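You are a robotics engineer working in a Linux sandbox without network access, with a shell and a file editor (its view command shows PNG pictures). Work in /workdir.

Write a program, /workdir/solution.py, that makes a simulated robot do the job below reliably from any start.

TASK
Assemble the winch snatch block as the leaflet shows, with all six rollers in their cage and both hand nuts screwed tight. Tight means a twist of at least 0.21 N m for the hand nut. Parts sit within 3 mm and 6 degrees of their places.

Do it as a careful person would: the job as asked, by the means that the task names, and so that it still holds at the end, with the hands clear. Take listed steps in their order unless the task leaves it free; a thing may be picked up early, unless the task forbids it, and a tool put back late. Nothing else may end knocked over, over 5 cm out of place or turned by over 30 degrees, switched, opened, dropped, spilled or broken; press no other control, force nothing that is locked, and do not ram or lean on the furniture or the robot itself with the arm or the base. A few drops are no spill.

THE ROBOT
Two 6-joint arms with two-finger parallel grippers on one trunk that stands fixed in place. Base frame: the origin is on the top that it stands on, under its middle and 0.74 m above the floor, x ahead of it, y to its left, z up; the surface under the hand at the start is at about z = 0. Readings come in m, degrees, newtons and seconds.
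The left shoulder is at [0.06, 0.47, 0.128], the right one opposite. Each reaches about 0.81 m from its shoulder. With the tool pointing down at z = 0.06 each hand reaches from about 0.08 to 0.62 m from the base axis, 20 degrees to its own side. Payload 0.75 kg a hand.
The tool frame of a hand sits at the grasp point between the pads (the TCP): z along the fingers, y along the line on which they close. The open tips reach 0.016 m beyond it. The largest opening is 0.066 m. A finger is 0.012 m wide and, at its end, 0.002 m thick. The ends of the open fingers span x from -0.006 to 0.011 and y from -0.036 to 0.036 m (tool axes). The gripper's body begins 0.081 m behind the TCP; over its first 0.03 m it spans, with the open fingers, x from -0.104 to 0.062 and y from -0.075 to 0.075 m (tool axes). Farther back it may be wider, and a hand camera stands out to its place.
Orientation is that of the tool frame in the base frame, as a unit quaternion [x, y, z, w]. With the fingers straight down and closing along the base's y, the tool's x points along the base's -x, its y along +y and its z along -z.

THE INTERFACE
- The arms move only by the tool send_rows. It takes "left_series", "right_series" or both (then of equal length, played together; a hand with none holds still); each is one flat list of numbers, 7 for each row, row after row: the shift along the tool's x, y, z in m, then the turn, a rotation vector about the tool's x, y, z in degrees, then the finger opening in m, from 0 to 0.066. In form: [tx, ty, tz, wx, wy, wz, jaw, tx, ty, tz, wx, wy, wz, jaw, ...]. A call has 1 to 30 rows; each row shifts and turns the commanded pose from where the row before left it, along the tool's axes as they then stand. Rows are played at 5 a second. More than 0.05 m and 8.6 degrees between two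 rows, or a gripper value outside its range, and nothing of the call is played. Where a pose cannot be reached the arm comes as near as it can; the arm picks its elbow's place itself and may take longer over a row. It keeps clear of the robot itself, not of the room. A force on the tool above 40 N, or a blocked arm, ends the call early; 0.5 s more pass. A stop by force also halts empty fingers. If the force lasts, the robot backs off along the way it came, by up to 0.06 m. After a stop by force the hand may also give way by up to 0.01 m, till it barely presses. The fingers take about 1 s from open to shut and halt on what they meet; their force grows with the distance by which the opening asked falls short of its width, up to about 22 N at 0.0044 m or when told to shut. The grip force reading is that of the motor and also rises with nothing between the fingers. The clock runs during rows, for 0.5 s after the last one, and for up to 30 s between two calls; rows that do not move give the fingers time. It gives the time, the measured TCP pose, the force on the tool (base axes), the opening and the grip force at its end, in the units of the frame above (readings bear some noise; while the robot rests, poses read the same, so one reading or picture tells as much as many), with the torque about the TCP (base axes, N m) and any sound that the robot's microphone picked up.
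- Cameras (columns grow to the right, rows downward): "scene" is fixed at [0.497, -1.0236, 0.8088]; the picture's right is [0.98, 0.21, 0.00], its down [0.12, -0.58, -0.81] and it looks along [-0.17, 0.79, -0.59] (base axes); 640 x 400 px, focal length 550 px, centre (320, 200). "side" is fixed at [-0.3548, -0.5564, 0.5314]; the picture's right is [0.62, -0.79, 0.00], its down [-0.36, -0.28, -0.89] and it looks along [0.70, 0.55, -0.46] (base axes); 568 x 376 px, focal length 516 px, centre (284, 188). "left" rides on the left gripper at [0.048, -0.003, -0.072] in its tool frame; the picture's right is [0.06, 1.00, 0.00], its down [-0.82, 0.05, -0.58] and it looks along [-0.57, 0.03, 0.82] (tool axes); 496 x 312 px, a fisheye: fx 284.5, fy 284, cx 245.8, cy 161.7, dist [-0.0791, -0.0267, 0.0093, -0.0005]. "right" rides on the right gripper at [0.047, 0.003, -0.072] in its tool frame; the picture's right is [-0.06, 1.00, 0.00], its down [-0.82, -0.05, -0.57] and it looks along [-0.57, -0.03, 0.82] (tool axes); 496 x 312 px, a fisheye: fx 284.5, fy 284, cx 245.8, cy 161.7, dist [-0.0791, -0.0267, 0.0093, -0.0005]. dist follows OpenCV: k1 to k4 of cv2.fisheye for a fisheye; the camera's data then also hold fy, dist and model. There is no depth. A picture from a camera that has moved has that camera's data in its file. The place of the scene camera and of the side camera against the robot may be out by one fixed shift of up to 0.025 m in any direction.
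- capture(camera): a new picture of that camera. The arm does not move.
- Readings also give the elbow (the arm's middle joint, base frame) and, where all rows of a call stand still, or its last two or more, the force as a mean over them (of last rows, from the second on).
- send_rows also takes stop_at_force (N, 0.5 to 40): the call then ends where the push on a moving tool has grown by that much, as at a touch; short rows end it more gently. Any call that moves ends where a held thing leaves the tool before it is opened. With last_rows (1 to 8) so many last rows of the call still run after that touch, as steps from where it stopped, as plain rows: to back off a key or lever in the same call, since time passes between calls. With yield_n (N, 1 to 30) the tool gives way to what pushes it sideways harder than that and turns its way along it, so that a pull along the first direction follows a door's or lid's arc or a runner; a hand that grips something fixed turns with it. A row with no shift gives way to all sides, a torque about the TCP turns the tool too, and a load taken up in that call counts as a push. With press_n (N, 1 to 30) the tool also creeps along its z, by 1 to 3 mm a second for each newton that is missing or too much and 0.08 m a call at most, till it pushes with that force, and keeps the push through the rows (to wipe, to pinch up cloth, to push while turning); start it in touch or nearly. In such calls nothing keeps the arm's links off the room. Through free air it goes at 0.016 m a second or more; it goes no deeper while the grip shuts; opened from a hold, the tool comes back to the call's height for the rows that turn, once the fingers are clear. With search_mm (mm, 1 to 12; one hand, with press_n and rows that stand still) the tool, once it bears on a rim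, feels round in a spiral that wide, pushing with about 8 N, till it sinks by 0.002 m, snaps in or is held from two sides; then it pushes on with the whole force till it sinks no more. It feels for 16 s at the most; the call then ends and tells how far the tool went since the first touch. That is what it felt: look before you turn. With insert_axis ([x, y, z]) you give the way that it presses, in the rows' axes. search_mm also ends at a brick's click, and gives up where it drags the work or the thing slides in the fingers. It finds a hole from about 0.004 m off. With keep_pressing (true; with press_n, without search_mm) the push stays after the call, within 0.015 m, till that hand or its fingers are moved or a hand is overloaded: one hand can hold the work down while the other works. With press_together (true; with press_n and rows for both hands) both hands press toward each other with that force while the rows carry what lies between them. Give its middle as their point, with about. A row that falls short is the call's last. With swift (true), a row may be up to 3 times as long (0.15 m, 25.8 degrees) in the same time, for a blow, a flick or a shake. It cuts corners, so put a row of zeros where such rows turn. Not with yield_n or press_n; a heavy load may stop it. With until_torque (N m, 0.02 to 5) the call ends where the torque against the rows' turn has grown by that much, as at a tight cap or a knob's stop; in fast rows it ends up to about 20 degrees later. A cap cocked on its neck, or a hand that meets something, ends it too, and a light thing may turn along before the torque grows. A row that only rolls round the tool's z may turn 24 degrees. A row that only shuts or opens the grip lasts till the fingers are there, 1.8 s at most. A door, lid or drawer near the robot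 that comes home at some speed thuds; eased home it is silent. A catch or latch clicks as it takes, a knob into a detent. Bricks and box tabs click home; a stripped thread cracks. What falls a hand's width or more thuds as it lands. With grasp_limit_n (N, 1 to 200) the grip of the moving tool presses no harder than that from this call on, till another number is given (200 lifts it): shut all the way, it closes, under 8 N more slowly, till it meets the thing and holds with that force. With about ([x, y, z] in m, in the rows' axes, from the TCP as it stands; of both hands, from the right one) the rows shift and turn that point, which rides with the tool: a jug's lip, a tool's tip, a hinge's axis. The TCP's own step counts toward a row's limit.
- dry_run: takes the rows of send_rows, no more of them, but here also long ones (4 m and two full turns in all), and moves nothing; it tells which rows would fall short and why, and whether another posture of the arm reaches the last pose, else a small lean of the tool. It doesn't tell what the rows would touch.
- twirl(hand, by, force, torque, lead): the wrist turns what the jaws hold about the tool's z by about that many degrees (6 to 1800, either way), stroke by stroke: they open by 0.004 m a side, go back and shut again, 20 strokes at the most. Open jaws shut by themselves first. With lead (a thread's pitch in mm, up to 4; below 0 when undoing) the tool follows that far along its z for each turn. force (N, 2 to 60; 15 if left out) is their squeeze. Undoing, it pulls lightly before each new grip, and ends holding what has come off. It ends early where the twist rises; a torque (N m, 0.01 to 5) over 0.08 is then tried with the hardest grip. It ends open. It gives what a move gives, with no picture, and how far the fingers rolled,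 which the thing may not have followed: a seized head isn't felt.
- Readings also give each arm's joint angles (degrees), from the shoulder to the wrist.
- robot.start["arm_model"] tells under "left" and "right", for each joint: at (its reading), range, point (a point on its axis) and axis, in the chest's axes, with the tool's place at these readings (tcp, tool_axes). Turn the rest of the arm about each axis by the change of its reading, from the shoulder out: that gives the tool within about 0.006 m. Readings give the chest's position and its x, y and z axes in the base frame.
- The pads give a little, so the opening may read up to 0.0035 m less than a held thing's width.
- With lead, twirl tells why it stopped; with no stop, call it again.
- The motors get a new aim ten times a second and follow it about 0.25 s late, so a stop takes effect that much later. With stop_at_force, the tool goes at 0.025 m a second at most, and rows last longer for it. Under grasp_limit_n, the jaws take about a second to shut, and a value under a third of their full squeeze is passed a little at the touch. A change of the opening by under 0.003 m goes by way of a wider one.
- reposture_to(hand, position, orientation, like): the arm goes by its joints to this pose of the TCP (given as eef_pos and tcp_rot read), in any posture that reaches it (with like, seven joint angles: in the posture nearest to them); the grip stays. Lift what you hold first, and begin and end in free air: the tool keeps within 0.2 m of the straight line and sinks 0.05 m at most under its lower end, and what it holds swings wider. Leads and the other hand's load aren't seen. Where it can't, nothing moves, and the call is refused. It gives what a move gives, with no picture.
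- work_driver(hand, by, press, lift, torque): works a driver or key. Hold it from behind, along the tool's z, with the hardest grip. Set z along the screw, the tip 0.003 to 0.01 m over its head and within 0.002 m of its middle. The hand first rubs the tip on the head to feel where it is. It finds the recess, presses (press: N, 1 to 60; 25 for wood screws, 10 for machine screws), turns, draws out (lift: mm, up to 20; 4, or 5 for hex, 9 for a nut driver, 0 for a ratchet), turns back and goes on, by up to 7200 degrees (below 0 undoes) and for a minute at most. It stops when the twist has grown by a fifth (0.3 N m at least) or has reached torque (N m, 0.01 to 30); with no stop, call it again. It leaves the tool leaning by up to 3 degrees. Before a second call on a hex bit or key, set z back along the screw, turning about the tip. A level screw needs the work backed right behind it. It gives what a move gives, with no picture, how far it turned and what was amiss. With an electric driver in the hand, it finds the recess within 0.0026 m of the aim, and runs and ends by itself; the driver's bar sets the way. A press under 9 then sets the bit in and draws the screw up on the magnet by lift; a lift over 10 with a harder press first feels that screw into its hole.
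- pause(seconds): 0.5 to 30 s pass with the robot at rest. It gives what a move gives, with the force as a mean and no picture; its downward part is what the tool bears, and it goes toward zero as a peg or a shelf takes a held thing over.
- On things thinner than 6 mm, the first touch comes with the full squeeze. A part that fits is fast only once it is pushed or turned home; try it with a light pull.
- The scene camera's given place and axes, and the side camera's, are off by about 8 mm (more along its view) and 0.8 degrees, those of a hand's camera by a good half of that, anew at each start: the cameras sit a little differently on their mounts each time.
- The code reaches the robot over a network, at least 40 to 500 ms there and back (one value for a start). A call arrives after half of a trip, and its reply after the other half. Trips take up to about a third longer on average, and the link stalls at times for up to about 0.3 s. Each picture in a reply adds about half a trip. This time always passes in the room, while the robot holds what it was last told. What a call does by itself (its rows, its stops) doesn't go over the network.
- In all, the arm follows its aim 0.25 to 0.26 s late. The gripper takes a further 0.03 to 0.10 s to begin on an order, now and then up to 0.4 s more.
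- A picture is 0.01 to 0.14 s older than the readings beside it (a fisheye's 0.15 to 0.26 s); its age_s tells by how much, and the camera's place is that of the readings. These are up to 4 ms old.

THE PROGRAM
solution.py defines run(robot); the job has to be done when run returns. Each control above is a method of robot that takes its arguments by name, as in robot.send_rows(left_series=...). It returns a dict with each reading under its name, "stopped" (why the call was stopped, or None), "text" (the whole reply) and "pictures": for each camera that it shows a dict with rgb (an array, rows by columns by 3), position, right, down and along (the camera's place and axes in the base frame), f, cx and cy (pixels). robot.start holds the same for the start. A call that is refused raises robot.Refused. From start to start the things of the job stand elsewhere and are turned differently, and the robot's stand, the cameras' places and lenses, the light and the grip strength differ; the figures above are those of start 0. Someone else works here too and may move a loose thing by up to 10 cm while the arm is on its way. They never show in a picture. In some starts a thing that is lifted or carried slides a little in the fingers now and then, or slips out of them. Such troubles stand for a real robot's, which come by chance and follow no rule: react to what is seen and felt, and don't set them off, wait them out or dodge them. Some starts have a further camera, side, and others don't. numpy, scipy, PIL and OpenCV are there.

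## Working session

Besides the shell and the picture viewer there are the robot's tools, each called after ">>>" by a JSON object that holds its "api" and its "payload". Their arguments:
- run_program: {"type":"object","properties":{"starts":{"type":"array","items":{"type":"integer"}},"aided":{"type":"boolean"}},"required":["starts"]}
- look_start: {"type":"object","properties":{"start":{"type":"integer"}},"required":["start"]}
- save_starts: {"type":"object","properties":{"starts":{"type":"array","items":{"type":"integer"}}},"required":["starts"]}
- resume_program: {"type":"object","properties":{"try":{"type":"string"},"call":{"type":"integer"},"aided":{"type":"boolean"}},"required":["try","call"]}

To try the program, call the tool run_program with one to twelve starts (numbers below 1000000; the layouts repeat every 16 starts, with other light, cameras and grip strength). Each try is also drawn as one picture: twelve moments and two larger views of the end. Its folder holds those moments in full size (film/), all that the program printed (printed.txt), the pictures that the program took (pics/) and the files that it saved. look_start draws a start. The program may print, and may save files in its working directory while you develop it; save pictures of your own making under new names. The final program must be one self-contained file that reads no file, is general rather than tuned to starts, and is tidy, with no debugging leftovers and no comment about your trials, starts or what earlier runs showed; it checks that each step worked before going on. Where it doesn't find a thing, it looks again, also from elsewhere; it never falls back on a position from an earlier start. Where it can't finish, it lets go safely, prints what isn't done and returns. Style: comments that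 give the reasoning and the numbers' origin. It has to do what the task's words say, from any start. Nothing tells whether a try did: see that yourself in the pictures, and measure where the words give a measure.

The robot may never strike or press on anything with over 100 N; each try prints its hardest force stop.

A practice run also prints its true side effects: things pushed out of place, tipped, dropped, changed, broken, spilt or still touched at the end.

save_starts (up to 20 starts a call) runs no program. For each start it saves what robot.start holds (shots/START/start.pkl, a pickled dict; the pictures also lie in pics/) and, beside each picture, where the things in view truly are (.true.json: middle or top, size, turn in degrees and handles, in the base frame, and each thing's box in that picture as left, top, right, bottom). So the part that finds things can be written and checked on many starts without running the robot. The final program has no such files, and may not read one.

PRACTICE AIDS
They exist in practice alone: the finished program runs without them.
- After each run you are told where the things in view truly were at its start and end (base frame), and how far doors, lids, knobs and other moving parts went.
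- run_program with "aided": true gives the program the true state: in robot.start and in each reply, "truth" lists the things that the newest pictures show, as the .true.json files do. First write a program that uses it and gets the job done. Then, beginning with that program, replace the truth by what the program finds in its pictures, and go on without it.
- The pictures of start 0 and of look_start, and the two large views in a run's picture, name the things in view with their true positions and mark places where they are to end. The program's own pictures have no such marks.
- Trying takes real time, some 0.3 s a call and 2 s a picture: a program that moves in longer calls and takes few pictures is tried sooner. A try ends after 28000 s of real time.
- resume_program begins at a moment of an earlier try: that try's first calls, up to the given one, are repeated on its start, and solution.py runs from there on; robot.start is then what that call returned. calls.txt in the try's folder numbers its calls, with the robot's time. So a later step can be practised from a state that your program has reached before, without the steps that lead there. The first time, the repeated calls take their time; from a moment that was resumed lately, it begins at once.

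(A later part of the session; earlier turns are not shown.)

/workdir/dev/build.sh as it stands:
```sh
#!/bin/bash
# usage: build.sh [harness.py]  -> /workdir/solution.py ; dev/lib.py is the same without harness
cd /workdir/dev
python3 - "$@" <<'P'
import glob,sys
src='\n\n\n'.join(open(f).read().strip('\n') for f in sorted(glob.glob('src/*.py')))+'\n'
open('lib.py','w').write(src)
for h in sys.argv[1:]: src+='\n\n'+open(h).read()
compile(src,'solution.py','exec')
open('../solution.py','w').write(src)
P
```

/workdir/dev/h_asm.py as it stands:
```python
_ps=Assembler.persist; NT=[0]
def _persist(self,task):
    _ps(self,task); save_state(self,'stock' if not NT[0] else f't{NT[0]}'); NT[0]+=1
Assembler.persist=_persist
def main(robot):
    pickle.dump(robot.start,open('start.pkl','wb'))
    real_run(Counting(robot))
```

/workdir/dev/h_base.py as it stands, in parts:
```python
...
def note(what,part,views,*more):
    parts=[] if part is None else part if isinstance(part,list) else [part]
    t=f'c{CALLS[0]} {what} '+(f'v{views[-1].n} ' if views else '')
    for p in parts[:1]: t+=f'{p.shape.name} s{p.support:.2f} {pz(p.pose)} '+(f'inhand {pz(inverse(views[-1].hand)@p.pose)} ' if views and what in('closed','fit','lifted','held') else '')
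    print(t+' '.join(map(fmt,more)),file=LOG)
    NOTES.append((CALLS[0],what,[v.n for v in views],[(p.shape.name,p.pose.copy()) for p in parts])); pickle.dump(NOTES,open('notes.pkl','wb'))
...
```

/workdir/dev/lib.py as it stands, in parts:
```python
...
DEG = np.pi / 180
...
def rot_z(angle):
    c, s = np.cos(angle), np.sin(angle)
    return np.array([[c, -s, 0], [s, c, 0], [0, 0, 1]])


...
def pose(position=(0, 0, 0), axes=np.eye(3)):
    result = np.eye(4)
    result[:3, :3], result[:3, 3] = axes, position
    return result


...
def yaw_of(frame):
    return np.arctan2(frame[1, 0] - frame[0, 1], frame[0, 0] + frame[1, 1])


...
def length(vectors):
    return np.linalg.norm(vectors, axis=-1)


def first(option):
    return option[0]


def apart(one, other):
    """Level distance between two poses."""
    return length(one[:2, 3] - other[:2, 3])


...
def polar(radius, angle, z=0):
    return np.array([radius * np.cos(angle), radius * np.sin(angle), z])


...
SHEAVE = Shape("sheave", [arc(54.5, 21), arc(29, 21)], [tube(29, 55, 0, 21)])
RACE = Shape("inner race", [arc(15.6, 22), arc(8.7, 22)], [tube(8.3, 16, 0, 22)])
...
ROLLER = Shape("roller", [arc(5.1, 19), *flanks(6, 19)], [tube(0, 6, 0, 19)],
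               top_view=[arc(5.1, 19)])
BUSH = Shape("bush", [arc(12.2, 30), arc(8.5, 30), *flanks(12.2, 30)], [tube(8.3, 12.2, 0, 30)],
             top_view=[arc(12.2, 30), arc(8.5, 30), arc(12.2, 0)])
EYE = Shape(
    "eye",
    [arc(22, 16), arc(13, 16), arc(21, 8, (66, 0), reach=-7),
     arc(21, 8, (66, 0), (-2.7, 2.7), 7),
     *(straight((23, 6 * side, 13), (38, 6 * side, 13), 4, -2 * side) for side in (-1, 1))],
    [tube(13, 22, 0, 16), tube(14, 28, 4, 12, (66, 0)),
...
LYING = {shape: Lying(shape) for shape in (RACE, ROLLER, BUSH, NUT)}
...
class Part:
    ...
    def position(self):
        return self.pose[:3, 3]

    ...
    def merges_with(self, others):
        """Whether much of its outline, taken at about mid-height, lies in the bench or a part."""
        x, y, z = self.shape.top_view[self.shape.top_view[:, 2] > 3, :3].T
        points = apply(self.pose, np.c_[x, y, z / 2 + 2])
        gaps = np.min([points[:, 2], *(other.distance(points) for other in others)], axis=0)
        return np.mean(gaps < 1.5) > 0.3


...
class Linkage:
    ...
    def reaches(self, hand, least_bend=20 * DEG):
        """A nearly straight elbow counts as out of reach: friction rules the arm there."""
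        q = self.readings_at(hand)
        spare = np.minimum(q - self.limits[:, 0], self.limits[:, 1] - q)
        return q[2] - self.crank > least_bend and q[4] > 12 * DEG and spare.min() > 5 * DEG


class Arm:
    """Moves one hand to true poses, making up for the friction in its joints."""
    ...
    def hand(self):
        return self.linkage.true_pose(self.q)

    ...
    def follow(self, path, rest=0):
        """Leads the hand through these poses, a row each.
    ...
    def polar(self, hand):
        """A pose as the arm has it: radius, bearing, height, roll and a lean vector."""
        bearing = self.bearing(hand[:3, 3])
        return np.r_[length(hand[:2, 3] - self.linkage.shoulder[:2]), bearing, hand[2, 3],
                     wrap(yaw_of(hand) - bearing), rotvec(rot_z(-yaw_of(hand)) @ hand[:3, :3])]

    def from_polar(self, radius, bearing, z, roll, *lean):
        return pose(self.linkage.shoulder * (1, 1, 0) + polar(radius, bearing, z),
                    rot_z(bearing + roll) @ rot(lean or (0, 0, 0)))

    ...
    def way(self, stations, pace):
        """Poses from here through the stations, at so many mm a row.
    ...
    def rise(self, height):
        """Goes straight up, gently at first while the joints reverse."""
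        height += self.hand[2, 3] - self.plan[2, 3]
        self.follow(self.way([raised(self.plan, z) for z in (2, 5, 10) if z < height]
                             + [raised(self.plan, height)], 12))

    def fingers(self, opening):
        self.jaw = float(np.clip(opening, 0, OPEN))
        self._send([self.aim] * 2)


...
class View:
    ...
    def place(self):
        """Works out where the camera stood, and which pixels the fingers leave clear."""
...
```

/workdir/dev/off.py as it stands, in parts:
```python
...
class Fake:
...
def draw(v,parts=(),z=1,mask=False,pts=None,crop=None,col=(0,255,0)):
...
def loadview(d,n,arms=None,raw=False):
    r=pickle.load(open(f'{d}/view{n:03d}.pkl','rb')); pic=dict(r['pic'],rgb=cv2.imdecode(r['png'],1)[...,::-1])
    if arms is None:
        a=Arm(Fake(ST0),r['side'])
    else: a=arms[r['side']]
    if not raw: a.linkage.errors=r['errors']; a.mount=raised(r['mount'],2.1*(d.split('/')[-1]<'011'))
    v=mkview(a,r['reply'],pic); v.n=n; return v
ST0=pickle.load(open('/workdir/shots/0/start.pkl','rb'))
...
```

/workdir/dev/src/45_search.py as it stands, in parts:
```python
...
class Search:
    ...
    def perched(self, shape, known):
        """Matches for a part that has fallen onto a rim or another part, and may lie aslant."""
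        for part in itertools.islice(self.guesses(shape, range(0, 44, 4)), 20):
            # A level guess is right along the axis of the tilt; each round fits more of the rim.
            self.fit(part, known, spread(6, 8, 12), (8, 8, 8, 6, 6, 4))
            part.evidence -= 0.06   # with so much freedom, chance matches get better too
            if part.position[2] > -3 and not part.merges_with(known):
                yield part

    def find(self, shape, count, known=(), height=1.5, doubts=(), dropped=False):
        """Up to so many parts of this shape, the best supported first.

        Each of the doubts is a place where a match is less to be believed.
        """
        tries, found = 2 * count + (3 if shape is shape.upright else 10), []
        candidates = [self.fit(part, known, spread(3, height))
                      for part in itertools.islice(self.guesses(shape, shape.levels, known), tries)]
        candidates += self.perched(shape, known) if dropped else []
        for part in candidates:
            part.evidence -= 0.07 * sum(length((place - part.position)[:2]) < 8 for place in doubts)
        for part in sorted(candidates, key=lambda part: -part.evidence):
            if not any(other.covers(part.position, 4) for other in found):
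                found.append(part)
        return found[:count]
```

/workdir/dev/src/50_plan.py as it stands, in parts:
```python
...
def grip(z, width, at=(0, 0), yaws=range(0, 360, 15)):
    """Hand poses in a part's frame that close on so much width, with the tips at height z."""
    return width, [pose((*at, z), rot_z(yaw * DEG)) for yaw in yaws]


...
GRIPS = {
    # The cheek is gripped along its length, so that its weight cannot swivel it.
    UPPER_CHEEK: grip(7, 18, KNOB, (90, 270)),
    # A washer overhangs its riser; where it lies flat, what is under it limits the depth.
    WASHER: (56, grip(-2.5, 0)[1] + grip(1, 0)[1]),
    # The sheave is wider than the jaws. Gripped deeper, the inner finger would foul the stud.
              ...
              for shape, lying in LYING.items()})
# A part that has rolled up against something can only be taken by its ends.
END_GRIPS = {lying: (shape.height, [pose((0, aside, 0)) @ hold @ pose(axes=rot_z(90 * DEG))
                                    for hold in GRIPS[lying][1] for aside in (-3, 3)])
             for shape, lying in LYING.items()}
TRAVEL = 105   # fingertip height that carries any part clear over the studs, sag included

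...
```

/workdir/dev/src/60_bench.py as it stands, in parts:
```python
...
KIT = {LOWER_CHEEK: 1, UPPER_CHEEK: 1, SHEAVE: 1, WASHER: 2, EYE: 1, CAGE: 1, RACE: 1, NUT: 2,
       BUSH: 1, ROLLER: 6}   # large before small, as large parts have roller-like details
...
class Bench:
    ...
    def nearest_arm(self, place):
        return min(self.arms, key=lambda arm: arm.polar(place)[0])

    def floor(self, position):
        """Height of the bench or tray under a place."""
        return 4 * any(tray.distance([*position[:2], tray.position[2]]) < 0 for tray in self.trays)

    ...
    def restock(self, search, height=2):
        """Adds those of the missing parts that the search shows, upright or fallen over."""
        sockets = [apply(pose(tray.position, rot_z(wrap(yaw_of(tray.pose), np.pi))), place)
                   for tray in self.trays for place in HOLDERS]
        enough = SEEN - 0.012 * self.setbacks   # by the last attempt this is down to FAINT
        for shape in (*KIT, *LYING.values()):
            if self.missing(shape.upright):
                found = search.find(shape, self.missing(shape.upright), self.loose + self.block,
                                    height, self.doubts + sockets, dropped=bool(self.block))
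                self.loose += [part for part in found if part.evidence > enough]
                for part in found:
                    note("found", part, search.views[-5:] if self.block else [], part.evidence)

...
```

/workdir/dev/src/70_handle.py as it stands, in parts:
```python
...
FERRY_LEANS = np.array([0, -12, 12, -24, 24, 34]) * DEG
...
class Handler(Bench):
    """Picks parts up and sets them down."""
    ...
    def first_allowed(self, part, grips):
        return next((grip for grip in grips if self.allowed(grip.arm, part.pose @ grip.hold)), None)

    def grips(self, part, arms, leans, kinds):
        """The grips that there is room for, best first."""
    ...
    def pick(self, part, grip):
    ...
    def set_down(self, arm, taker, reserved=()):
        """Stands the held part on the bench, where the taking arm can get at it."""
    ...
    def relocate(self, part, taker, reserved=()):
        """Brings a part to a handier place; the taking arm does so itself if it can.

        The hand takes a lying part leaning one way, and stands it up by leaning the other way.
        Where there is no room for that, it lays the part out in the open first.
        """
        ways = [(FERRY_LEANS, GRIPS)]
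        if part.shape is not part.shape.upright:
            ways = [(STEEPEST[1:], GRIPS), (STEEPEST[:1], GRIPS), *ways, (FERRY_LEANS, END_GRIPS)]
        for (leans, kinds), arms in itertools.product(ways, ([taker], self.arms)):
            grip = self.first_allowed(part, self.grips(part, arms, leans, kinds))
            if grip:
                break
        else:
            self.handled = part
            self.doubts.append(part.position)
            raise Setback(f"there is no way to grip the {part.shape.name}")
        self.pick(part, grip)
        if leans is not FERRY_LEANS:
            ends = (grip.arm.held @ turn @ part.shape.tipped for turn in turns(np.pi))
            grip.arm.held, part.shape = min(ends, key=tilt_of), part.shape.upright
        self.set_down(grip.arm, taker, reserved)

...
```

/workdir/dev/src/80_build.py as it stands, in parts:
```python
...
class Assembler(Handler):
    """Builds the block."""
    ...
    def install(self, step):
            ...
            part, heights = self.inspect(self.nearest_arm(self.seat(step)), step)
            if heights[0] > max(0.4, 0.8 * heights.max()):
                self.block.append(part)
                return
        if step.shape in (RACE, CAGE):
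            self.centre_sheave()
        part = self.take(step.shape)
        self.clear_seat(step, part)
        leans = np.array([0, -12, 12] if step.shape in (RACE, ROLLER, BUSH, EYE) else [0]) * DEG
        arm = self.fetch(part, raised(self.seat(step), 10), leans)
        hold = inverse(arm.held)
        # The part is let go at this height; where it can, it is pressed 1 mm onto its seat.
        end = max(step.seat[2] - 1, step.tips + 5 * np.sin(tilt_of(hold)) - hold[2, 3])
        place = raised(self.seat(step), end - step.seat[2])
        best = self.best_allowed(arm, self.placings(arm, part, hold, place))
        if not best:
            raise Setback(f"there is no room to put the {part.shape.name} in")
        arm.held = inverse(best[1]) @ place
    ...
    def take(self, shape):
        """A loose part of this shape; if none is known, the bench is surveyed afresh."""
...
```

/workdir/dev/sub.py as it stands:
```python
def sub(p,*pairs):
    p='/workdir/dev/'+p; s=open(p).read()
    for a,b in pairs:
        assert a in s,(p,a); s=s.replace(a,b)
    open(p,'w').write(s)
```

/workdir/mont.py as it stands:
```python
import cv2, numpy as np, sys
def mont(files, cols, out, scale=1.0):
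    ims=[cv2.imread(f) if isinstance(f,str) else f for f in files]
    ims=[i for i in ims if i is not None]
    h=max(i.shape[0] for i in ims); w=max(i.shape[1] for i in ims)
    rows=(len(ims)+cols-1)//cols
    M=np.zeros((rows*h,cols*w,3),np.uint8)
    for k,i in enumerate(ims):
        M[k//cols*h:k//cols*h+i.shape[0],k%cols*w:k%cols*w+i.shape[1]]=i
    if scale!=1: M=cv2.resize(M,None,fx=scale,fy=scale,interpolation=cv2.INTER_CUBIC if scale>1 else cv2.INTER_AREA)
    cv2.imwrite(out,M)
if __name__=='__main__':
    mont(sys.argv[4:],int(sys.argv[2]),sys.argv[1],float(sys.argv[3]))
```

```bash
cd /workdir && for r in 69 74; do grep -a -E "found|SETBACK|DROP| pick " runs/025_start$r/log.txt | awk -v c=$([ $r = 69 ] && echo 1010 || echo 850) '{n=substr($1,2)+0} n>=c' | cut -c1-100 | head -24; echo; done; cat > /tmp/c7.py <<'E'
from off import *
ims=[]
for r,vs,pos in((68,range(147,152),(225,-81,8)),(69,range(86,91),(239,84,20)),(70,range(130,135),(197,36,55)),(66,range(78,83),(273,212,6)),(74,range(103,108),(250,100,20))):
    d=f'/workdir/runs/025_start{r}'
    ims+=[draw(loadview(d,n),(),2 if r in(66,69) else 1,crop=(np.array(pos,float),240)) for n in vs]
mont(ims,5,'/workdir/v/a.png')
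E
dev/build.sh h_base.py h_asm.py; cp dev/final_023.txt solution.py; ./py /tmp/c7.py
```

```text
c1011 DROP roller edge [324.1 163.6 8.1]
c1013 SETBACK dropped on purpose
c1041 found v141 roller s0.61 [236.2 83.3 6.5][-0.6 2.9 0.0] 0.25
c1041 found v141 roller s0.35 [271.0 130.3 15.8][-11.9 9.0 -0.4] 0.21
c1041 found v141 lying roller s0.36 [378.5 199.9 -1.5][7.5 -7.1 41.7] 0.37
c1041 found v141 lying roller s0.25 [176.1 91.0 12.7][-1.3 2.5 -8.0] 0.06
c1055 pick lying roller s0.36 [378.5 199.9 -1.5][7.5 -7.1 41.7] left 9.22 417.43 34.00
c1089 pick roller s0.40 [376.0 172.7 0.0][0.0 0.0 -64.7] left 6.03 433.85 0.00
c1215 found v177 roller s0.44 [270.3 -150.4 -6.3][0.0 0.0 -0.3] 0.30
c1217 pick roller s0.44 [270.3 -150.4 -6.3][0.0 0.0 -0.3] left 14.63 655.80 24.00
c1235 SETBACK the fingers did not close on the roller
c1263 found v184 roller s0.42 [270.8 -186.2 -4.4][-0.0 0.0 1.3] 0.27
c1263 found v184 lying roller s0.47 [231.8 -301.7 1.9][-0.0 0.0 88.8] 0.15
c1353 found v211 roller s0.39 [271.9 -258.0 -6.3][-0.0 0.0 -0.8] 0.27
c1353 found v211 lying roller s0.20 [464.3 -186.3 8.0][23.2 -17.0 56.9] 0.27
c1353 SETBACK no roller is to be seen
c1443 found v238 roller s0.46 [271.0 -186.7 -5.3][0.0 0.0 -3.0] 0.30
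c1445 pick roller s0.46 [271.0 -186.7 -5.3][0.0 0.0 -3.0] left 23.75 690.71 34.00
c1461 SETBACK the fingers did not close on the roller
c1489 found v245 roller s0.44 [274.1 -196.7 -4.6][-0.0 0.0 -1.8] 0.36
c1491 pick roller s0.44 [274.1 -196.7 -4.6][-0.0 0.0 -1.8] left 25.86 701.25 34.00
c1509 SETBACK the fingers did not close on the roller
c1537 found v252 roller s0.39 [273.1 -161.4 -5.7][-0.0 0.0 -0.5] 0.32
c1539 pick roller s0.39 [273.1 -161.4 -5.7][-0.0 0.0 -0.5] left 19.12 667.11 24.00

c853 DROP roller block [263.8 86.5 -0.2]
c855 SETBACK dropped on purpose
c883 found v107 roller s0.20 [268.3 -65.6 4.7][0.0 -0.0 -0.1] 0.15
c883 found v107 lying roller s0.35 [415.0 235.7 -0.9][0.0 0.0 -2.8] 0.12
c897 pick roller s0.53 [227.4 -98.6 0.2][0.0 0.0 -4.0] left 16.94 593.11 12.00
c941 pick roller s0.58 [281.1 -77.5 0.2][-0.0 0.0 -0.1] left 12.85 590.79 12.00
c948 SETBACK the roller is not where it was
c976 found v122 roller s0.68 [299.1 -21.2 0.2][0.0 -0.0 1.1] 0.54
c976 found v122 roller s0.36 [269.0 -115.5 -3.7][-0.0 -0.0 -0.9] 0.23
c976 found v122 lying roller s0.26 [223.0 29.5 40.9][1.7 2.0 134.9] 0.22
c1000 pick roller s0.68 [299.1 -21.2 0.2][0.0 -0.0 1.1] left 5.68 546.27 0.00
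c1111 found v154 roller s0.37 [455.4 -0.4 23.1][37.0 -28.2 -0.2] 0.27
c1111 found v154 lying roller s0.26 [458.9 -200.8 4.8][-0.0 0.0 96.5] 0.14
c1111 SETBACK no roller is to be seen
c1201 found v181 roller s0.42 [459.7 -4.7 19.7][20.6 -35.2 0.4] 0.30
c1201 SETBACK there is no way to grip the roller
c1226 found v186 roller s0.26 [534.7 -132.7 3.8][-0.0 0.0 -0.1] 0.15
c1226 found v186 lying roller s0.34 [506.2 -95.3 2.6][0.0 -0.0 94.4] 0.22
c1316 found v213 roller s0.38 [271.0 -260.0 -3.3][-0.0 -0.0 0.4] 0.25
c1316 found v213 lying roller s0.33 [339.1 -199.2 5.4][0.0 0.0 0.2] 0.12
c1316 SETBACK no roller is to be seen
c1406 found v240 roller s0.38 [271.3 -259.8 -3.1][-0.0 -0.0 -0.4] 0.25
c1406 found v240 lying roller s0.27 [458.4 -201.4 5.9][-0.0 0.0 94.4] 0.15
c1406 SETBACK no roller is to be seen
```

View /workdir/v/a.png

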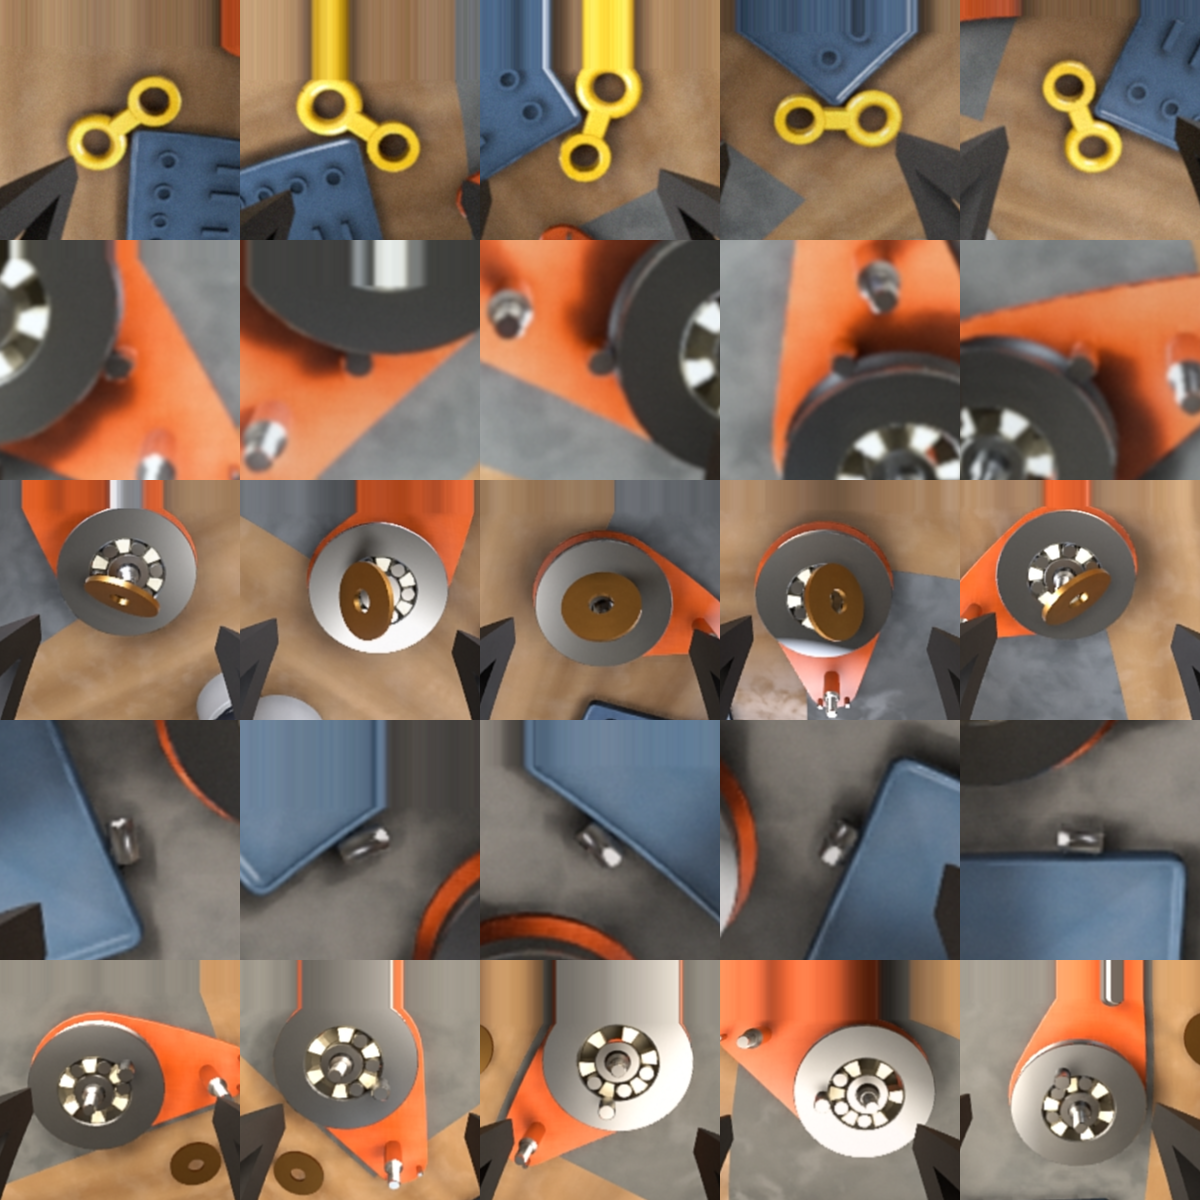

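```bash
cd /workdir && cat > /tmp/e3.py <<'E'
from sub import sub
sub('src/45_search.py',
("part.evidence -= 0.06 ","part.evidence -= 0.1 "),
("if part.position[2] > -3 and not part.merges_with(known):","if not part.merges_with(known):"),
("""height=1.5, doubts=(), dropped=False):
        \"\"\"Up to so many parts of this shape, the best supported first.

        Each of the doubts is a place where a match is less to be believed.
        \"\"\"
""","""height=1.5, doubt=lambda place: 0, dropped=False):
        \"\"\"Up to so many parts of this shape, best first once marked down for their places.\"\"\"
"""),
("0.07 * sum(length((place - part.position)[:2]) < 8 for place in doubts)","doubt(part.position)"))
sub('src/60_bench.py',
("""        for shape in (*KIT, *LYING.values()):
""","""
        def doubt(place):
            sunken = place[2] < self.floor(place) - 3 * height
            return sunken + 0.07 * sum(length((at - place)[:2]) < 8 for at in self.doubts + sockets)

        for shape in (*KIT, *LYING.values()):
"""),
("height, self.doubts + sockets, dropped=bool(self.block))","height, doubt, dropped=bool(self.block and self.setbacks))"))
sub('src/50_plan.py',
("""# A part that has rolled up against something can only be taken by its ends.
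END_GRIPS = {lying: (shape.height, [pose((0, aside, 0)) @ hold @ pose(axes=rot_z(90 * DEG))
                                    for hold in GRIPS[lying][1] for aside in (-3, 3)])
             for shape, lying in LYING.items()}
""","""# A part that lies up against something can only be taken by its ends, or through its holes.
SPARE_GRIPS = {lying: (shape.height, [pose((0, aside, 0)) @ hold @ pose(axes=rot_z(90 * DEG))
                                      for hold in GRIPS[lying][1] for aside in (-3, 3)])
               for shape, lying in LYING.items()}
SPARE_GRIPS[EYE] = grip(4, 41, (32.5, 0), (90, 270))
"""))
sub('src/70_handle.py',
("""        ways = [(FERRY_LEANS, GRIPS)]
""","""        ways = [(FERRY_LEANS, kinds) for kinds in (GRIPS, SPARE_GRIPS) if part.shape in kinds]
"""),
("*ways, (FERRY_LEANS, END_GRIPS)]","*ways]"))
E
./py /tmp/e3.py; cat > dev/h_shove.py <<'E'
# practice only: drags the sheave off centre, to exercise its re-centring; tries the eye's spare grip
_rel=Handler.release; SH=set(); RNG=[None]
def _release(self,arm,opening):
    part=arm.load
    if RNG[0] is None: RNG[0]=np.random.default_rng(int(abs(self.robot.start['pictures']['scene']['position'][0])*1e6))
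    g=RNG[0]; there=self.block and apart(arm.hand@arm.held,self.block[0].pose)<20
    if there and part.shape in(SHEAVE,RACE) and part.shape not in SH:
        SH.add(part.shape)
        if part.shape is SHEAVE and g.uniform()<.5:
            d=(arm.hand[:3,3]-(arm.hand@arm.held)[:3,3])*(1,1,0); d=rot_z(g.uniform(-1.3,1.3))@d/length(d)*g.uniform(6,13)
            note('SHOVE',None,[],'sheave',d); arm.follow(arm.way([pose(d)@arm.plan],2))
        if part.shape is RACE:
            part.pose,arm.load=arm.hand@arm.held,None; arm.fingers(opening); arm.rise(3)
            d=polar(g.choice([-1,1])*g.uniform(12,17),yaw_of(arm.hand)); p=arm.plan
            note('SHOVE',None,[],'race',d); arm.follow(arm.way([pose(d)@p,p],2)); arm.rise(45); return
    _rel(self,arm,opening)
Handler.release=_release
def _eye(self):
    part=self.take(EYE); g=self.first_allowed(part,self.grips(part,self.arms,FERRY_LEANS,SPARE_GRIPS)); self.pick(part,g); self.set_down(g.arm,self.nearest_arm(self.block[0].pose))
_tasks=Assembler.tasks
Assembler.tasks=lambda self:[t for t in _tasks(self)][:7]+[('eye test',functools.partial(_eye,self))]
_print=print
def print(*a,**k):
    _print(*[str(x)[:110] if not k else x for x in a],**k)
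E
python3 dev/final.py /tmp/chk.py; dev/build.sh h_base.py h_asm.py && python3 dev/mock.py 016_start0 8 2>&1 | tail -8;  dev/build.sh h_base.py h_asm.py h_shove.py
```

```text
2040 lines
The snatch block is assembled, and both hand nuts are tight.
```

>>> {"api": "run_program", "payload": {"starts": [72,16,56,61,62,63], "aided": true}}

```text
start 72: the program ran to its end; ended at 609 s after 490 calls; force stops 0; side effects: none; picture: runs/026_start72/film.png
truly, at the start (base frame, m): lower cheek middle [0.274, 0.104, 0.031], turned -1.0 degrees; thrust washer middle [0.333, -0.133, 0.014], turned -90.0 degrees; thrust washer middle [0.333, -0.211, 0.014], turned -90.0 degrees; inner race middle [0.119, -0.257, 0.011], turned -67.0 degrees; rope sheave middle [0.303, 0.397, 0.015], turned -90.0 degrees; roller cage middle [0.326, 0.276, 0.014], turned 20.0 degrees; steel roller middle [0.197, -0.017, 0.01], turned 93.0 degrees; steel roller middle [0.197, -0.185, 0.01], turned 94.0 degrees; steel roller middle [0.432, -0.101, 0.014], turned -127.0 degrees; steel roller middle [0.072, -0.219, 0.01], turned -2.0 degrees; steel roller middle [0.489, -0.116, 0.014], turned 38.0 degrees; steel roller middle [0.148, -0.119, 0.01], turned 163.0 degrees; spacer bush middle [0.454, 0.033, 0.015], turned 104.0 degrees; anchor eye middle [0.445, -0.256, 0.012], turned 140.0 degrees; upper cheek middle [0.437, 0.354, 0.024], turned -90.0 degrees; hand nut middle [0.323, -0.048, 0.009], turned -124.0 degrees
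truly, at the end (base frame, m): lower cheek middle [0.274, 0.104, 0.031], turned -1.0 degrees; thrust washer middle [0.234, 0.105, 0.01], turned -92.0 degrees; thrust washer middle [0.333, -0.211, 0.014], turned -90.0 degrees; inner race middle [0.235, 0.104, 0.023], turned -34.0 degrees; rope sheave middle [0.235, 0.104, 0.023], turned -71.0 degrees; roller cage middle [0.235, 0.103, 0.022], turned -1.0 degrees; steel roller middle [0.197, -0.017, 0.01], turned 93.0 degrees; steel roller middle [0.197, -0.185, 0.01], turned 94.0 degrees; steel roller middle [0.432, -0.101, 0.014], turned -127.0 degrees; steel roller middle [0.072, -0.219, 0.01], turned -2.0 degrees; steel roller middle [0.489, -0.116, 0.014], turned 38.0 degrees; steel roller middle [0.257, 0.103, 0.024], turned -117.0 degrees; spacer bush middle [0.454, 0.033, 0.015], turned 104.0 degrees; anchor eye middle [0.131, 0.043, 0.008], turned 104.0 degrees; upper cheek middle [0.437, 0.354, 0.024], turned -90.0 degrees; hand nut middle [0.323, -0.048, 0.009], turned -124.0 degrees
Trying again, as the cage is not where it was.
The snatch block is assembled, and both hand nuts are tight.

start 16: the program ran to its end; ended at 650 s after 490 calls; force stops 0; side effects: none; picture: runs/026_start16/film.png
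truly, at the start (base frame, m): lower cheek middle [0.198, 0.082, 0.031], turned -149.0 degrees; thrust washer middle [0.333, -0.133, 0.014], turned -90.0 degrees; thrust washer middle [0.333, -0.211, 0.014], turned -90.0 degrees; inner race middle [0.492, -0.219, 0.015], turned 173.0 degrees; rope sheave middle [0.303, 0.397, 0.015], turned -90.0 degrees; roller cage middle [0.421, 0.131, 0.01], turned 149.0 degrees; steel roller middle [0.456, -0.124, 0.014], turned -21.0 degrees; steel roller middle [0.321, -0.062, 0.01], turned -143.0 degrees; steel roller middle [0.322, -0.307, 0.014], turned 67.0 degrees; steel roller middle [0.196, -0.268, 0.01], turned -83.0 degrees; steel roller middle [0.222, -0.065, 0.01], turned -144.0 degrees; steel roller middle [0.299, -0.36, 0.01], turned -139.0 degrees; spacer bush middle [0.134, -0.269, 0.015], turned -171.0 degrees; anchor eye middle [0.12, -0.16, 0.008], turned -143.0 degrees; upper cheek middle [0.437, 0.354, 0.024], turned -90.0 degrees; hand nut middle [0.57, -0.202, 0.009], turned 167.0 degrees
truly, at the end (base frame, m): lower cheek middle [0.198, 0.082, 0.031], turned -149.0 degrees; thrust washer middle [0.333, -0.133, 0.014], turned -90.0 degrees; thrust washer middle [0.232, 0.102, 0.01], turned -30.0 degrees; inner race middle [0.232, 0.101, 0.023], turned -127.0 degrees; rope sheave middle [0.232, 0.102, 0.023], turned -119.0 degrees; roller cage middle [0.232, 0.101, 0.022], turned 96.0 degrees; steel roller middle [0.456, -0.124, 0.014], turned -21.0 degrees; steel roller middle [0.321, -0.062, 0.01], turned -143.0 degrees; steel roller middle [0.322, -0.307, 0.014], turned 67.0 degrees; steel roller middle [0.196, -0.268, 0.01], turned -83.0 degrees; steel roller middle [0.222, -0.065, 0.01],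 turned -144.0 degrees; steel roller middle [0.214, 0.089, 0.024], turned -104.0 degrees; spacer bush middle [0.134, -0.269, 0.015], turned -171.0 degrees; anchor eye middle [0.281, 0.006, 0.008], turned -152.0 degrees; upper cheek middle [0.437, 0.354, 0.024], turned -90.0 degrees; hand nut middle [0.57, -0.202, 0.009], turned 167.0 degrees
The snatch block is assembled, and both hand nuts are tight.

start 56: the program ran to its end; ended at 610 s after 493 calls; force stops 0; side effects: none; picture: runs/026_start56/film.png
truly, at the start (base frame, m): lower cheek middle [0.274, 0.104, 0.031], turned -1.0 degrees; thrust washer middle [0.333, -0.133, 0.014], turned -90.0 degrees; thrust washer middle [0.333, -0.211, 0.014], turned -90.0 degrees; inner race middle [0.119, -0.257, 0.011], turned -67.0 degrees; rope sheave middle [0.303, 0.397, 0.015], turned -90.0 degrees; roller cage middle [0.326, 0.276, 0.014], turned 20.0 degrees; steel roller middle [0.197, -0.017, 0.01], turned 93.0 degrees; steel roller middle [0.197, -0.185, 0.01], turned 94.0 degrees; steel roller middle [0.432, -0.101, 0.014], turned -127.0 degrees; steel roller middle [0.072, -0.219, 0.01], turned -2.0 degrees; steel roller middle [0.489, -0.116, 0.014], turned 38.0 degrees; steel roller middle [0.148, -0.119, 0.01], turned 163.0 degrees; spacer bush middle [0.454, 0.033, 0.015], turned 104.0 degrees; anchor eye middle [0.445, -0.256, 0.012], turned 140.0 degrees; upper cheek middle [0.437, 0.354, 0.024], turned -90.0 degrees; hand nut middle [0.323, -0.048, 0.009], turned -124.0 degrees
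truly, at the end (base frame, m): lower cheek middle [0.274, 0.104, 0.031], turned -1.0 degrees; thrust washer middle [0.235, 0.104, 0.01], turned -90.0 degrees; thrust washer middle [0.333, -0.211, 0.014], turned -90.0 degrees; inner race middle [0.235, 0.104, 0.023], turned -48.0 degrees; rope sheave middle [0.236, 0.104, 0.023], turned -120.0 degrees; roller cage middle [0.235, 0.104, 0.022], turned 0.0 degrees; steel roller middle [0.197, -0.017, 0.01], turned 93.0 degrees; steel roller middle [0.197, -0.185, 0.01], turned 94.0 degrees; steel roller middle [0.432, -0.101, 0.014], turned -127.0 degrees; steel roller middle [0.257, 0.104, 0.024], turned -60.0 degrees; steel roller middle [0.489, -0.116, 0.014], turned 38.0 degrees; steel roller middle [0.148, -0.119, 0.01], turned 163.0 degrees; spacer bush middle [0.454, 0.033, 0.015], turned 104.0 degrees; anchor eye middle [0.134, 0.016, 0.008], turned 81.0 degrees; upper cheek middle [0.437, 0.354, 0.024], turned -90.0 degrees; hand nut middle [0.323, -0.048, 0.009], turned -124.0 degrees
The snatch block is assembled, and both hand nuts are tight.

start 61: the program ran to its end; ended at 785 s after 533 calls; force stops 0; side effects: none; picture: runs/026_start61/film.png
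truly, at the start (base frame, m): lower cheek middle [0.357, 0.1, 0.031], turned 2.0 degrees; thrust washer middle [0.333, -0.133, 0.014], turned -90.0 degrees; thrust washer middle [0.333, -0.211, 0.014], turned -90.0 degrees; inner race middle [0.18, -0.318, 0.011], turned 56.0 degrees; rope sheave middle [0.182, 0.173, 0.011], turned 6.0 degrees; roller cage middle [0.299, 0.434, 0.014], turned -51.0 degrees; steel roller middle [0.338, -0.054, 0.01], turned -80.0 degrees; steel roller middle [0.223, -0.148, 0.01], turned -55.0 degrees; steel roller middle [0.194, 0.062, 0.01], turned -57.0 degrees; steel roller middle [0.423, 0.009, 0.01], turned -140.0 degrees; steel roller middle [0.191, -0.116, 0.01], turned -45.0 degrees; steel roller middle [0.257, -0.073, 0.01], turned -142.0 degrees; spacer bush middle [0.528, -0.186, 0.015], turned 16.0 degrees; anchor eye middle [0.469, -0.206, 0.012], turned -90.0 degrees; upper cheek middle [0.413, 0.277, 0.024], turned 10.0 degrees; hand nut middle [0.304, -0.348, 0.009], turned -65.0 degrees
truly, at the end (base frame, m): lower cheek middle [0.357, 0.1, 0.031], turned 3.0 degrees; thrust washer middle [0.318, 0.098, 0.01], turned -18.0 degrees; thrust washer middle [0.333, -0.211, 0.014], turned -90.0 degrees; inner race middle [0.318, 0.098, 0.023], turned 128.0 degrees; rope sheave middle [0.318, 0.097, 0.023], turned 94.0 degrees; roller cage middle [0.318, 0.097, 0.022], turned -119.0 degrees; steel roller middle [0.34, 0.097, 0.024], turned -20.0 degrees; steel roller middle [0.223, -0.148, 0.01], turned -55.0 degrees; steel roller middle [0.194, 0.062, 0.01], turned -57.0 degrees; steel roller middle [0.423, 0.009, 0.01], turned -140.0 degrees; steel roller middle [0.191, -0.116, 0.01], turned -45.0 degrees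; steel roller middle [0.257, -0.073, 0.01], turned -142.0 degrees; spacer bush middle [0.528, -0.186, 0.015], turned 16.0 degrees; anchor eye middle [0.188, 0.0, 0.008], turned -26.0 degrees; upper cheek middle [0.413, 0.277, 0.024], turned 10.0 degrees; hand nut middle [0.304, -0.348, 0.009], turned -65.0 degrees
Trying again, as the left arm stopped: stopped in row 10 (left hand): the held thing left the tool; the comman
The snatch block is assembled, and both hand nuts are tight.

start 62: the program ran to its end; ended at 653 s after 446 calls; force stops 0; side effects: none; picture: runs/026_start62/film.png
truly, at the start (base frame, m): lower cheek middle [0.318, 0.131, 0.031], turned 176.0 degrees; thrust washer middle [0.333, -0.133, 0.014], turned -90.0 degrees; thrust washer middle [0.333, -0.211, 0.014], turned -90.0 degrees; inner race middle [0.315, -0.067, 0.011], turned 173.0 degrees; rope sheave middle [0.302, 0.415, 0.015], turned -91.0 degrees; roller cage middle [0.266, 0.312, 0.014], turned -11.0 degrees; steel roller middle [0.315, -0.404, 0.01], turned -71.0 degrees; steel roller middle [0.098, -0.144, 0.01], turned 161.0 degrees; steel roller middle [0.188, -0.097, 0.01], turned -8.0 degrees; steel roller middle [0.217, -0.006, 0.01], turned -15.0 degrees; steel roller middle [0.465, -0.062, 0.006], turned -176.0 degrees; steel roller middle [0.444, -0.158, 0.014], turned -81.0 degrees; spacer bush middle [0.403, -0.199, 0.019], turned -87.0 degrees; anchor eye middle [0.463, -0.258, 0.012], turned 93.0 degrees; upper cheek middle [0.435, 0.371, 0.024], turned -91.0 degrees; hand nut middle [0.421, -0.419, 0.009], turned -164.0 degrees
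truly, at the end (base frame, m): lower cheek middle [0.318, 0.13, 0.031], turned 176.0 degrees; thrust washer middle [0.357, 0.128, 0.01], turned -79.0 degrees; thrust washer middle [0.333, -0.211, 0.014], turned -90.0 degrees; inner race middle [0.357, 0.127, 0.023], turned -131.0 degrees; rope sheave middle [0.358, 0.127, 0.023], turned -141.0 degrees; roller cage middle [0.358, 0.127, 0.022], turned -64.0 degrees; steel roller middle [0.315, -0.404, 0.01], turned -71.0 degrees; steel roller middle [0.335, 0.129, 0.024], turned -131.0 degrees; steel roller middle [0.188, -0.097, 0.01], turned -8.0 degrees; steel roller middle [0.217, -0.006, 0.01], turned -15.0 degrees; steel roller middle [0.465, -0.062, 0.006], turned -176.0 degrees; steel roller middle [0.444, -0.158, 0.014], turned -81.0 degrees; spacer bush middle [0.403, -0.199, 0.019], turned -87.0 degrees; anchor eye middle [0.171, 0.049, 0.008], turned -160.0 degrees; upper cheek middle [0.435, 0.371, 0.024], turned -91.0 degrees; hand nut middle [0.421, -0.419, 0.009], turned -164.0 degrees
The snatch block is assembled, and both hand nuts are tight.

start 63: the program ran to its end; ended at 789 s after 522 calls; force stops 0; side effects: none; picture: runs/026_start63/film.png
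truly, at the start (base frame, m): lower cheek middle [0.32, 0.109, 0.031], turned -89.0 degrees; thrust washer middle [0.333, -0.133, 0.014], turned -90.0 degrees; thrust washer middle [0.333, -0.211, 0.014], turned -90.0 degrees; inner race middle [0.324, -0.376, 0.011], turned 37.0 degrees; rope sheave middle [0.297, 0.339, 0.015], turned -14.0 degrees; roller cage middle [0.194, 0.182, 0.01], turned -178.0 degrees; steel roller middle [0.592, -0.199, 0.01], turned -138.0 degrees; steel roller middle [0.204, -0.184, 0.01], turned -9.0 degrees; steel roller middle [0.5, -0.365, 0.01], turned -163.0 degrees; steel roller middle [0.309, -0.261, 0.014], turned 89.0 degrees; steel roller middle [0.223, 0.01, 0.01], turned -165.0 degrees; steel roller middle [0.142, -0.246, 0.01], turned 0.0 degrees; spacer bush middle [0.278, -0.055, 0.015], turned -83.0 degrees; anchor eye middle [0.434, -0.159, 0.012], turned -116.0 degrees; upper cheek middle [0.487, 0.374, 0.024], turned 0.0 degrees; hand nut middle [0.266, -0.387, 0.009], turned -100.0 degrees
truly, at the end (base frame, m): lower cheek middle [0.32, 0.109, 0.031], turned -89.0 degrees; thrust washer middle [0.319, 0.148, 0.01], turned -75.0 degrees; thrust washer middle [0.333, -0.211, 0.014], turned -90.0 degrees; inner race middle [0.319, 0.148, 0.023], turned 126.0 degrees; rope sheave middle [0.319, 0.147, 0.023], turned -103.0 degrees; roller cage middle [0.319, 0.148, 0.022], turned -149.0 degrees; steel roller middle [0.592, -0.199, 0.01], turned -138.0 degrees; steel roller middle [0.204, -0.184, 0.01], turned -9.0 degrees; steel roller middle [0.32, 0.126, 0.024], turned -101.0 degrees; steel roller middle [0.309, -0.261, 0.014], turned 89.0 degrees; steel roller middle [0.223, 0.01, 0.01], turned -165.0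 degrees; steel roller middle [0.142, -0.246, 0.01], turned 0.0 degrees; spacer bush middle [0.278, -0.055, 0.015], turned -83.0 degrees; anchor eye middle [0.172, 0.052, 0.008], turned 62.0 degrees; upper cheek middle [0.487, 0.374, 0.024], turned 0.0 degrees; hand nut middle [0.266, -0.387, 0.009], turned -100.0 degrees
The snatch block is assembled, and both hand nuts are tight.
```

```bash
cd /workdir && cp dev/final_023.txt solution.py; for d in runs/026*; do echo == $d; grep -a -E "SHOVE|adrift|SETBACK| pick (sheave|eye)|SHORT|SEATED v[0-9]+ sheave" $d/log.txt | python3 -c "
import sys,re
o=[]
for l in sys.stdin:
    w=l.split()
    if w[1]=='adrift': x,y=map(float,re.findall(r'\[(\S+) (\S+)',l)[0]); o.append(f'{(x*x+y*y)**.5:.1f}')
    elif w[1]=='SEATED': x,y=map(float,re.findall(r'\[(\S+) (\S+)',l)[2]); o.append(f'seated({(x*x+y*y)**.5:.1f})')
    elif w[1]=='SHORT': o.append('IN:'+w[-4]+w[-3])
    else: o.append(w[1]+':'+w[2])
print(*o)"; grep -a closed $d/log.txt | tail -1; done
```

```text
== runs/026_start16
IN:washer0 pick:sheave IN:sheave0 SHOVE:sheave seated(6.5) pick:sheave IN:sheave0 seated(1.2) 0.4 0.3 IN:race0 SHOVE:race 1.8 1.8 1.3 IN:cage0 0.2 0.6 1.0 0.8 0.2 IN:roller0 pick:eye
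c470 closed [-0.2 -32.5 -4.2][0.1 -0.7 89.8] 40.90
== runs/026_start56
IN:washer0 pick:sheave IN:sheave0 SHOVE:sheave seated(7.5) pick:sheave IN:sheave0 seated(0.7) 2.0 1.0 IN:race0 1.9 IN:race1 2.7 IN:race2 SHOVE:race 1.8 2.1 1.4 IN:cage0 0.9 IN:roller0 pick:eye
c472 closed [0.5 -32.5 -2.5][-0.4 0.1 90.1] 41.80
== runs/026_start61
SETBACK:the IN:washer0 pick:sheave IN:sheave0 seated(1.1) 1.2 1.1 IN:race0 SHOVE:race 5.4 pick:sheave IN:sheave0 seated(1.2) 1.8 0.9 IN:cage0 0.8 IN:roller0 pick:eye
c514 closed [1.2 32.5 -0.9][0.1 -0.3 -90.2] 41.60
== runs/026_start62
IN:washer0 pick:sheave IN:sheave0 SHOVE:sheave seated(3.3) pick:sheave IN:sheave0 seated(1.9) 1.8 1.9 IN:race0 SHOVE:race 1.4 2.2 2.2 IN:cage0 1.3 IN:roller0 pick:eye
c425 closed [-0.5 -32.5 -3.0][-0.1 -0.2 89.9] 41.70
== runs/026_start63
IN:washer0 pick:sheave IN:sheave0 SHOVE:sheave seated(6.0) pick:sheave IN:sheave0 seated(0.8) 1.0 1.2 IN:race0 SHOVE:race 0.9 1.3 0.4 IN:cage0 0.6 IN:roller0 pick:eye
c502 closed [0.6 32.5 -1.3][0.3 0.1 -90.0] 41.60
== runs/026_start72
IN:washer0 IN:washer1 pick:sheave IN:sheave0 seated(2.1) 2.4 1.8 IN:race0 SHOVE:race 5.2 pick:sheave IN:sheave0 seated(1.0) SETBACK:the 1.2 0.7 IN:cage0 0.8 IN:roller0 pick:eye
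c469 closed [-0.5 -32.5 -2.8][-0.2 0.2 89.9] 41.70
```

```bash
cd /workdir && python3 - <<'E'
import glob,re,collections
S=collections.defaultdict(list)
for f in sorted(glob.glob('runs/02[2456]*/log.txt')):
    if '025_start72' in f: continue
    cur=None
    for l in open(f,errors='ignore'):
        w=l.split()
        if len(w)<3: continue
        if w[1]=='pick':
            if cur and cur[2]: S[cur[0]].append((cur[2],cur[1]))
            name=re.match(r'\S+ pick (.*?) s\d',l)[1]; cur=[(name,float(w[-1])>5),float(w[-2]),0]
        if w[1]=='SHORT' and cur: cur[2]+=1
for k in sorted(S): print(k,len(S[k]),sorted(collections.Counter(a for a,_ in S[k]).items()))
E
```

```text
('bush', False) 13 [(1, 13)]
('bush', True) 6 [(1, 3), (2, 1), (3, 2)]
('cage', False) 32 [(1, 31), (2, 1)]
('eye', False) 15 [(1, 12), (2, 2), (3, 1)]
('eye', True) 3 [(1, 1), (2, 1), (3, 1)]
('hand nut', False) 16 [(1, 12), (2, 1), (8, 3)]
('inner race', False) 26 [(1, 25), (2, 1)]
('inner race', True) 9 [(1, 8), (3, 1)]
('roller', False) 108 [(1, 107), (2, 1)]
('roller', True) 42 [(1, 41), (2, 1)]
('sheave', False) 41 [(1, 41)]
('upper cheek', False) 18 [(1, 18)]
('washer', False) 54 [(1, 52), (2, 2)]
```

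```bash
cd /workdir && cat > /tmp/c8.py <<'E'
from off import *
a=Arm(Fake(ST0),'left')
for z in(30,66,80,100,130):
    print(z,max(r for r in range(400,700,2) if a.linkage.reaches(a.from_polar(r,-.7,z,0))))
E
./py /tmp/c8.py; grep -a -c "SHORT hand nut 7" runs/02[2456]*/log.txt | grep -v ":0"; cat dev/mock.py
```

```text
30 580
66 572
80 568
100 562
130 552
runs/025_start60/log.txt:3
# smoke test: runs solution.py against an ideal robot that replays a recorded survey; later fits are faked
import sys,os,pickle,runpy,shutil,glob,numpy as np,cv2
from scipy.spatial.transform import Rotation as Ro
d='/workdir/runs/'+sys.argv[1]; shutil.rmtree('/tmp/mock'+os.environ.get('M',''),ignore_errors=True); os.makedirs('/tmp/mock'+os.environ.get('M','')); os.chdir('/tmp/mock'+os.environ.get('M',''))
G={'__name__':'sol'}; exec(compile(open('/workdir/solution.py').read(),'/workdir/solution.py','exec'),G)
class R:
    class Refused(Exception): pass
    def __init__(s): s.start=pickle.load(open(d+'/start.pkl','rb')); s.s={k:v for k,v in s.start.items() if k!='pictures'}; s.n=0
    def send_rows(s,**k):
        for h in('left','right'):
            for r in np.reshape(k.get(h+'_series',[]),(-1,7)):
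                q=Ro.from_quat(s.s[h+'_tcp_rot']); s.s[h+'_eef_pos']=s.s[h+'_eef_pos']+q.apply(r[:3]); s.s[h+'_tcp_rot']=(q*Ro.from_rotvec(r[3:6],degrees=True)).as_quat(); s.s[h+'_opening']=max(r[6],W[0]/1000)
        s.s['left_torque']=s.s['right_torque']=[0,0,.5]
        return dict(s.s,stopped=None,text='')
    def dry_run(s,**k): return dict(text='')
    def pause(s,**k): return dict(s.s,stopped=None,text='')
    def twirl(s,**k): return dict(s.s,stopped=None,text='')
    def capture(s,camera):
        r=pickle.load(open(f'{d}/view{min(s.n,20):03d}.pkl','rb')); s.n+=1
        return dict(pictures={camera:dict(r['pic'],rgb=cv2.imdecode(r['png'],1)[...,::-1])})
r=R(); W=[0]; rf=G['refine']
def refine(part,*a,**k):
    p=part.pose; rf(part,*a,**k)
    if r.n>21:
        G["carry"]([part,*k.get("riders",())],p); part.support=.7
        if part.shape in G["GRIPS"] and sys._getframe(2).f_code.co_name=="pick": W[0]=G['GRIPS'][part.shape][0]-1
    return part.support
G['refine']=refine
def loc(parts,*a):
    parts[0].support=.7; return .7
G['locate']=loc
for nm in('calibrate_finely',):
    def mk(f): return lambda *a,**k: f(*a,**k) if r.n<=21 else None
    G[nm]=mk(G[nm])
sys.path.insert(0,'/workdir/dev'); import off
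def stock(b):
    r.n=22; b.scenes=[]; P=G['Part']; b.loose=[P(G['SHAPES'][p.shape.name],p.pose) for p in off.truth(int(sys.argv[2]) if sys.argv[2:] else 0)]+[P(G['NUT'],G['pose']((385,-400,0)))]
    for p in b.loose: p.support=p.evidence=.7
    b.trays=[P(G['TRAY'],G['pose'](c)) for c in((376,-204,0),(365,358,0))]
    b.block=[p for p in b.loose if p.shape is G['LOWER_CHEEK']]; b.loose.remove(b.block[0])
    G['Search'].find=lambda s,sh,*a,**k:[p for p in b.loose if p.shape is sh][:1]
G['Bench'].take_stock=stock
def fb(b):
    G['carry'](b.block,G['pose']((-25,35,0))@b.block[0].pose); b.block[0].support=.7
G['Assembler'].find_block=fb
_co=G['Handler'].close_on
def co(b,arm,part,hand,width): W[0]=width-1; _co(b,arm,part,hand,width)
G['Handler'].close_on=co
G['Linkage'].lag=lambda s,q,sense:0
G['run'](r)
```

```bash
cd /workdir && cat > /tmp/e4.py <<'E'
from sub import sub
sub('src/80_build.py',
("""        leans = np.array([0, -12, 12] if step.shape in (RACE, ROLLER, BUSH, EYE) else [0]) * DEG
""","""        # A leaning hand reaches farther, but aims too poorly for a bore that fits a stud closely.
        leans = np.array([0, -12, 12] if step.shape in (ROLLER, EYE) else [0]) * DEG
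"""))
sub('src/50_plan.py',("grip(4, 41, (32.5","grip(4, 42, (32.5"))
E
./py /tmp/e4.py; dev/build.sh h_base.py h_asm.py; (for l in 0 2 4 6 8 10 12 14; do echo $l $(M=a python3 dev/mock.py 016_start0 $l 2>&1 | tail -3| cut -c1-100) $(grep -c setdown /tmp/mocka/log.txt); done) & (for l in 1 3 5 7 9 11 13 15; do echo $l $(M=b python3 dev/mock.py 016_start0 $l 2>&1 | tail -3 | cut -c1-100) $(grep -c setdown /tmp/mockb/log.txt); done); wait
```

```text
1 The snatch block is assembled, and both hand nuts are tight. 7
0 The snatch block is assembled, and both hand nuts are tight. 5
3 The snatch block is assembled, and both hand nuts are tight. 7
2 The snatch block is assembled, and both hand nuts are tight. 8
5 The snatch block is assembled, and both hand nuts are tight. 12
4 The snatch block is assembled, and both hand nuts are tight. 10
6 The snatch block is assembled, and both hand nuts are tight. 0
7 The snatch block is assembled, and both hand nuts are tight. 7
8 The snatch block is assembled, and both hand nuts are tight. 8
9 The snatch block is assembled, and both hand nuts are tight. 3
10 The snatch block is assembled, and both hand nuts are tight. 7
11 The snatch block is assembled, and both hand nuts are tight. 10
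12 The snatch block is assembled, and both hand nuts are tight. 10
13 The snatch block is assembled, and both hand nuts are tight. 8
14 The snatch block is assembled, and both hand nuts are tight. 10
15 The snatch block is assembled, and both hand nuts are tight. 10
```

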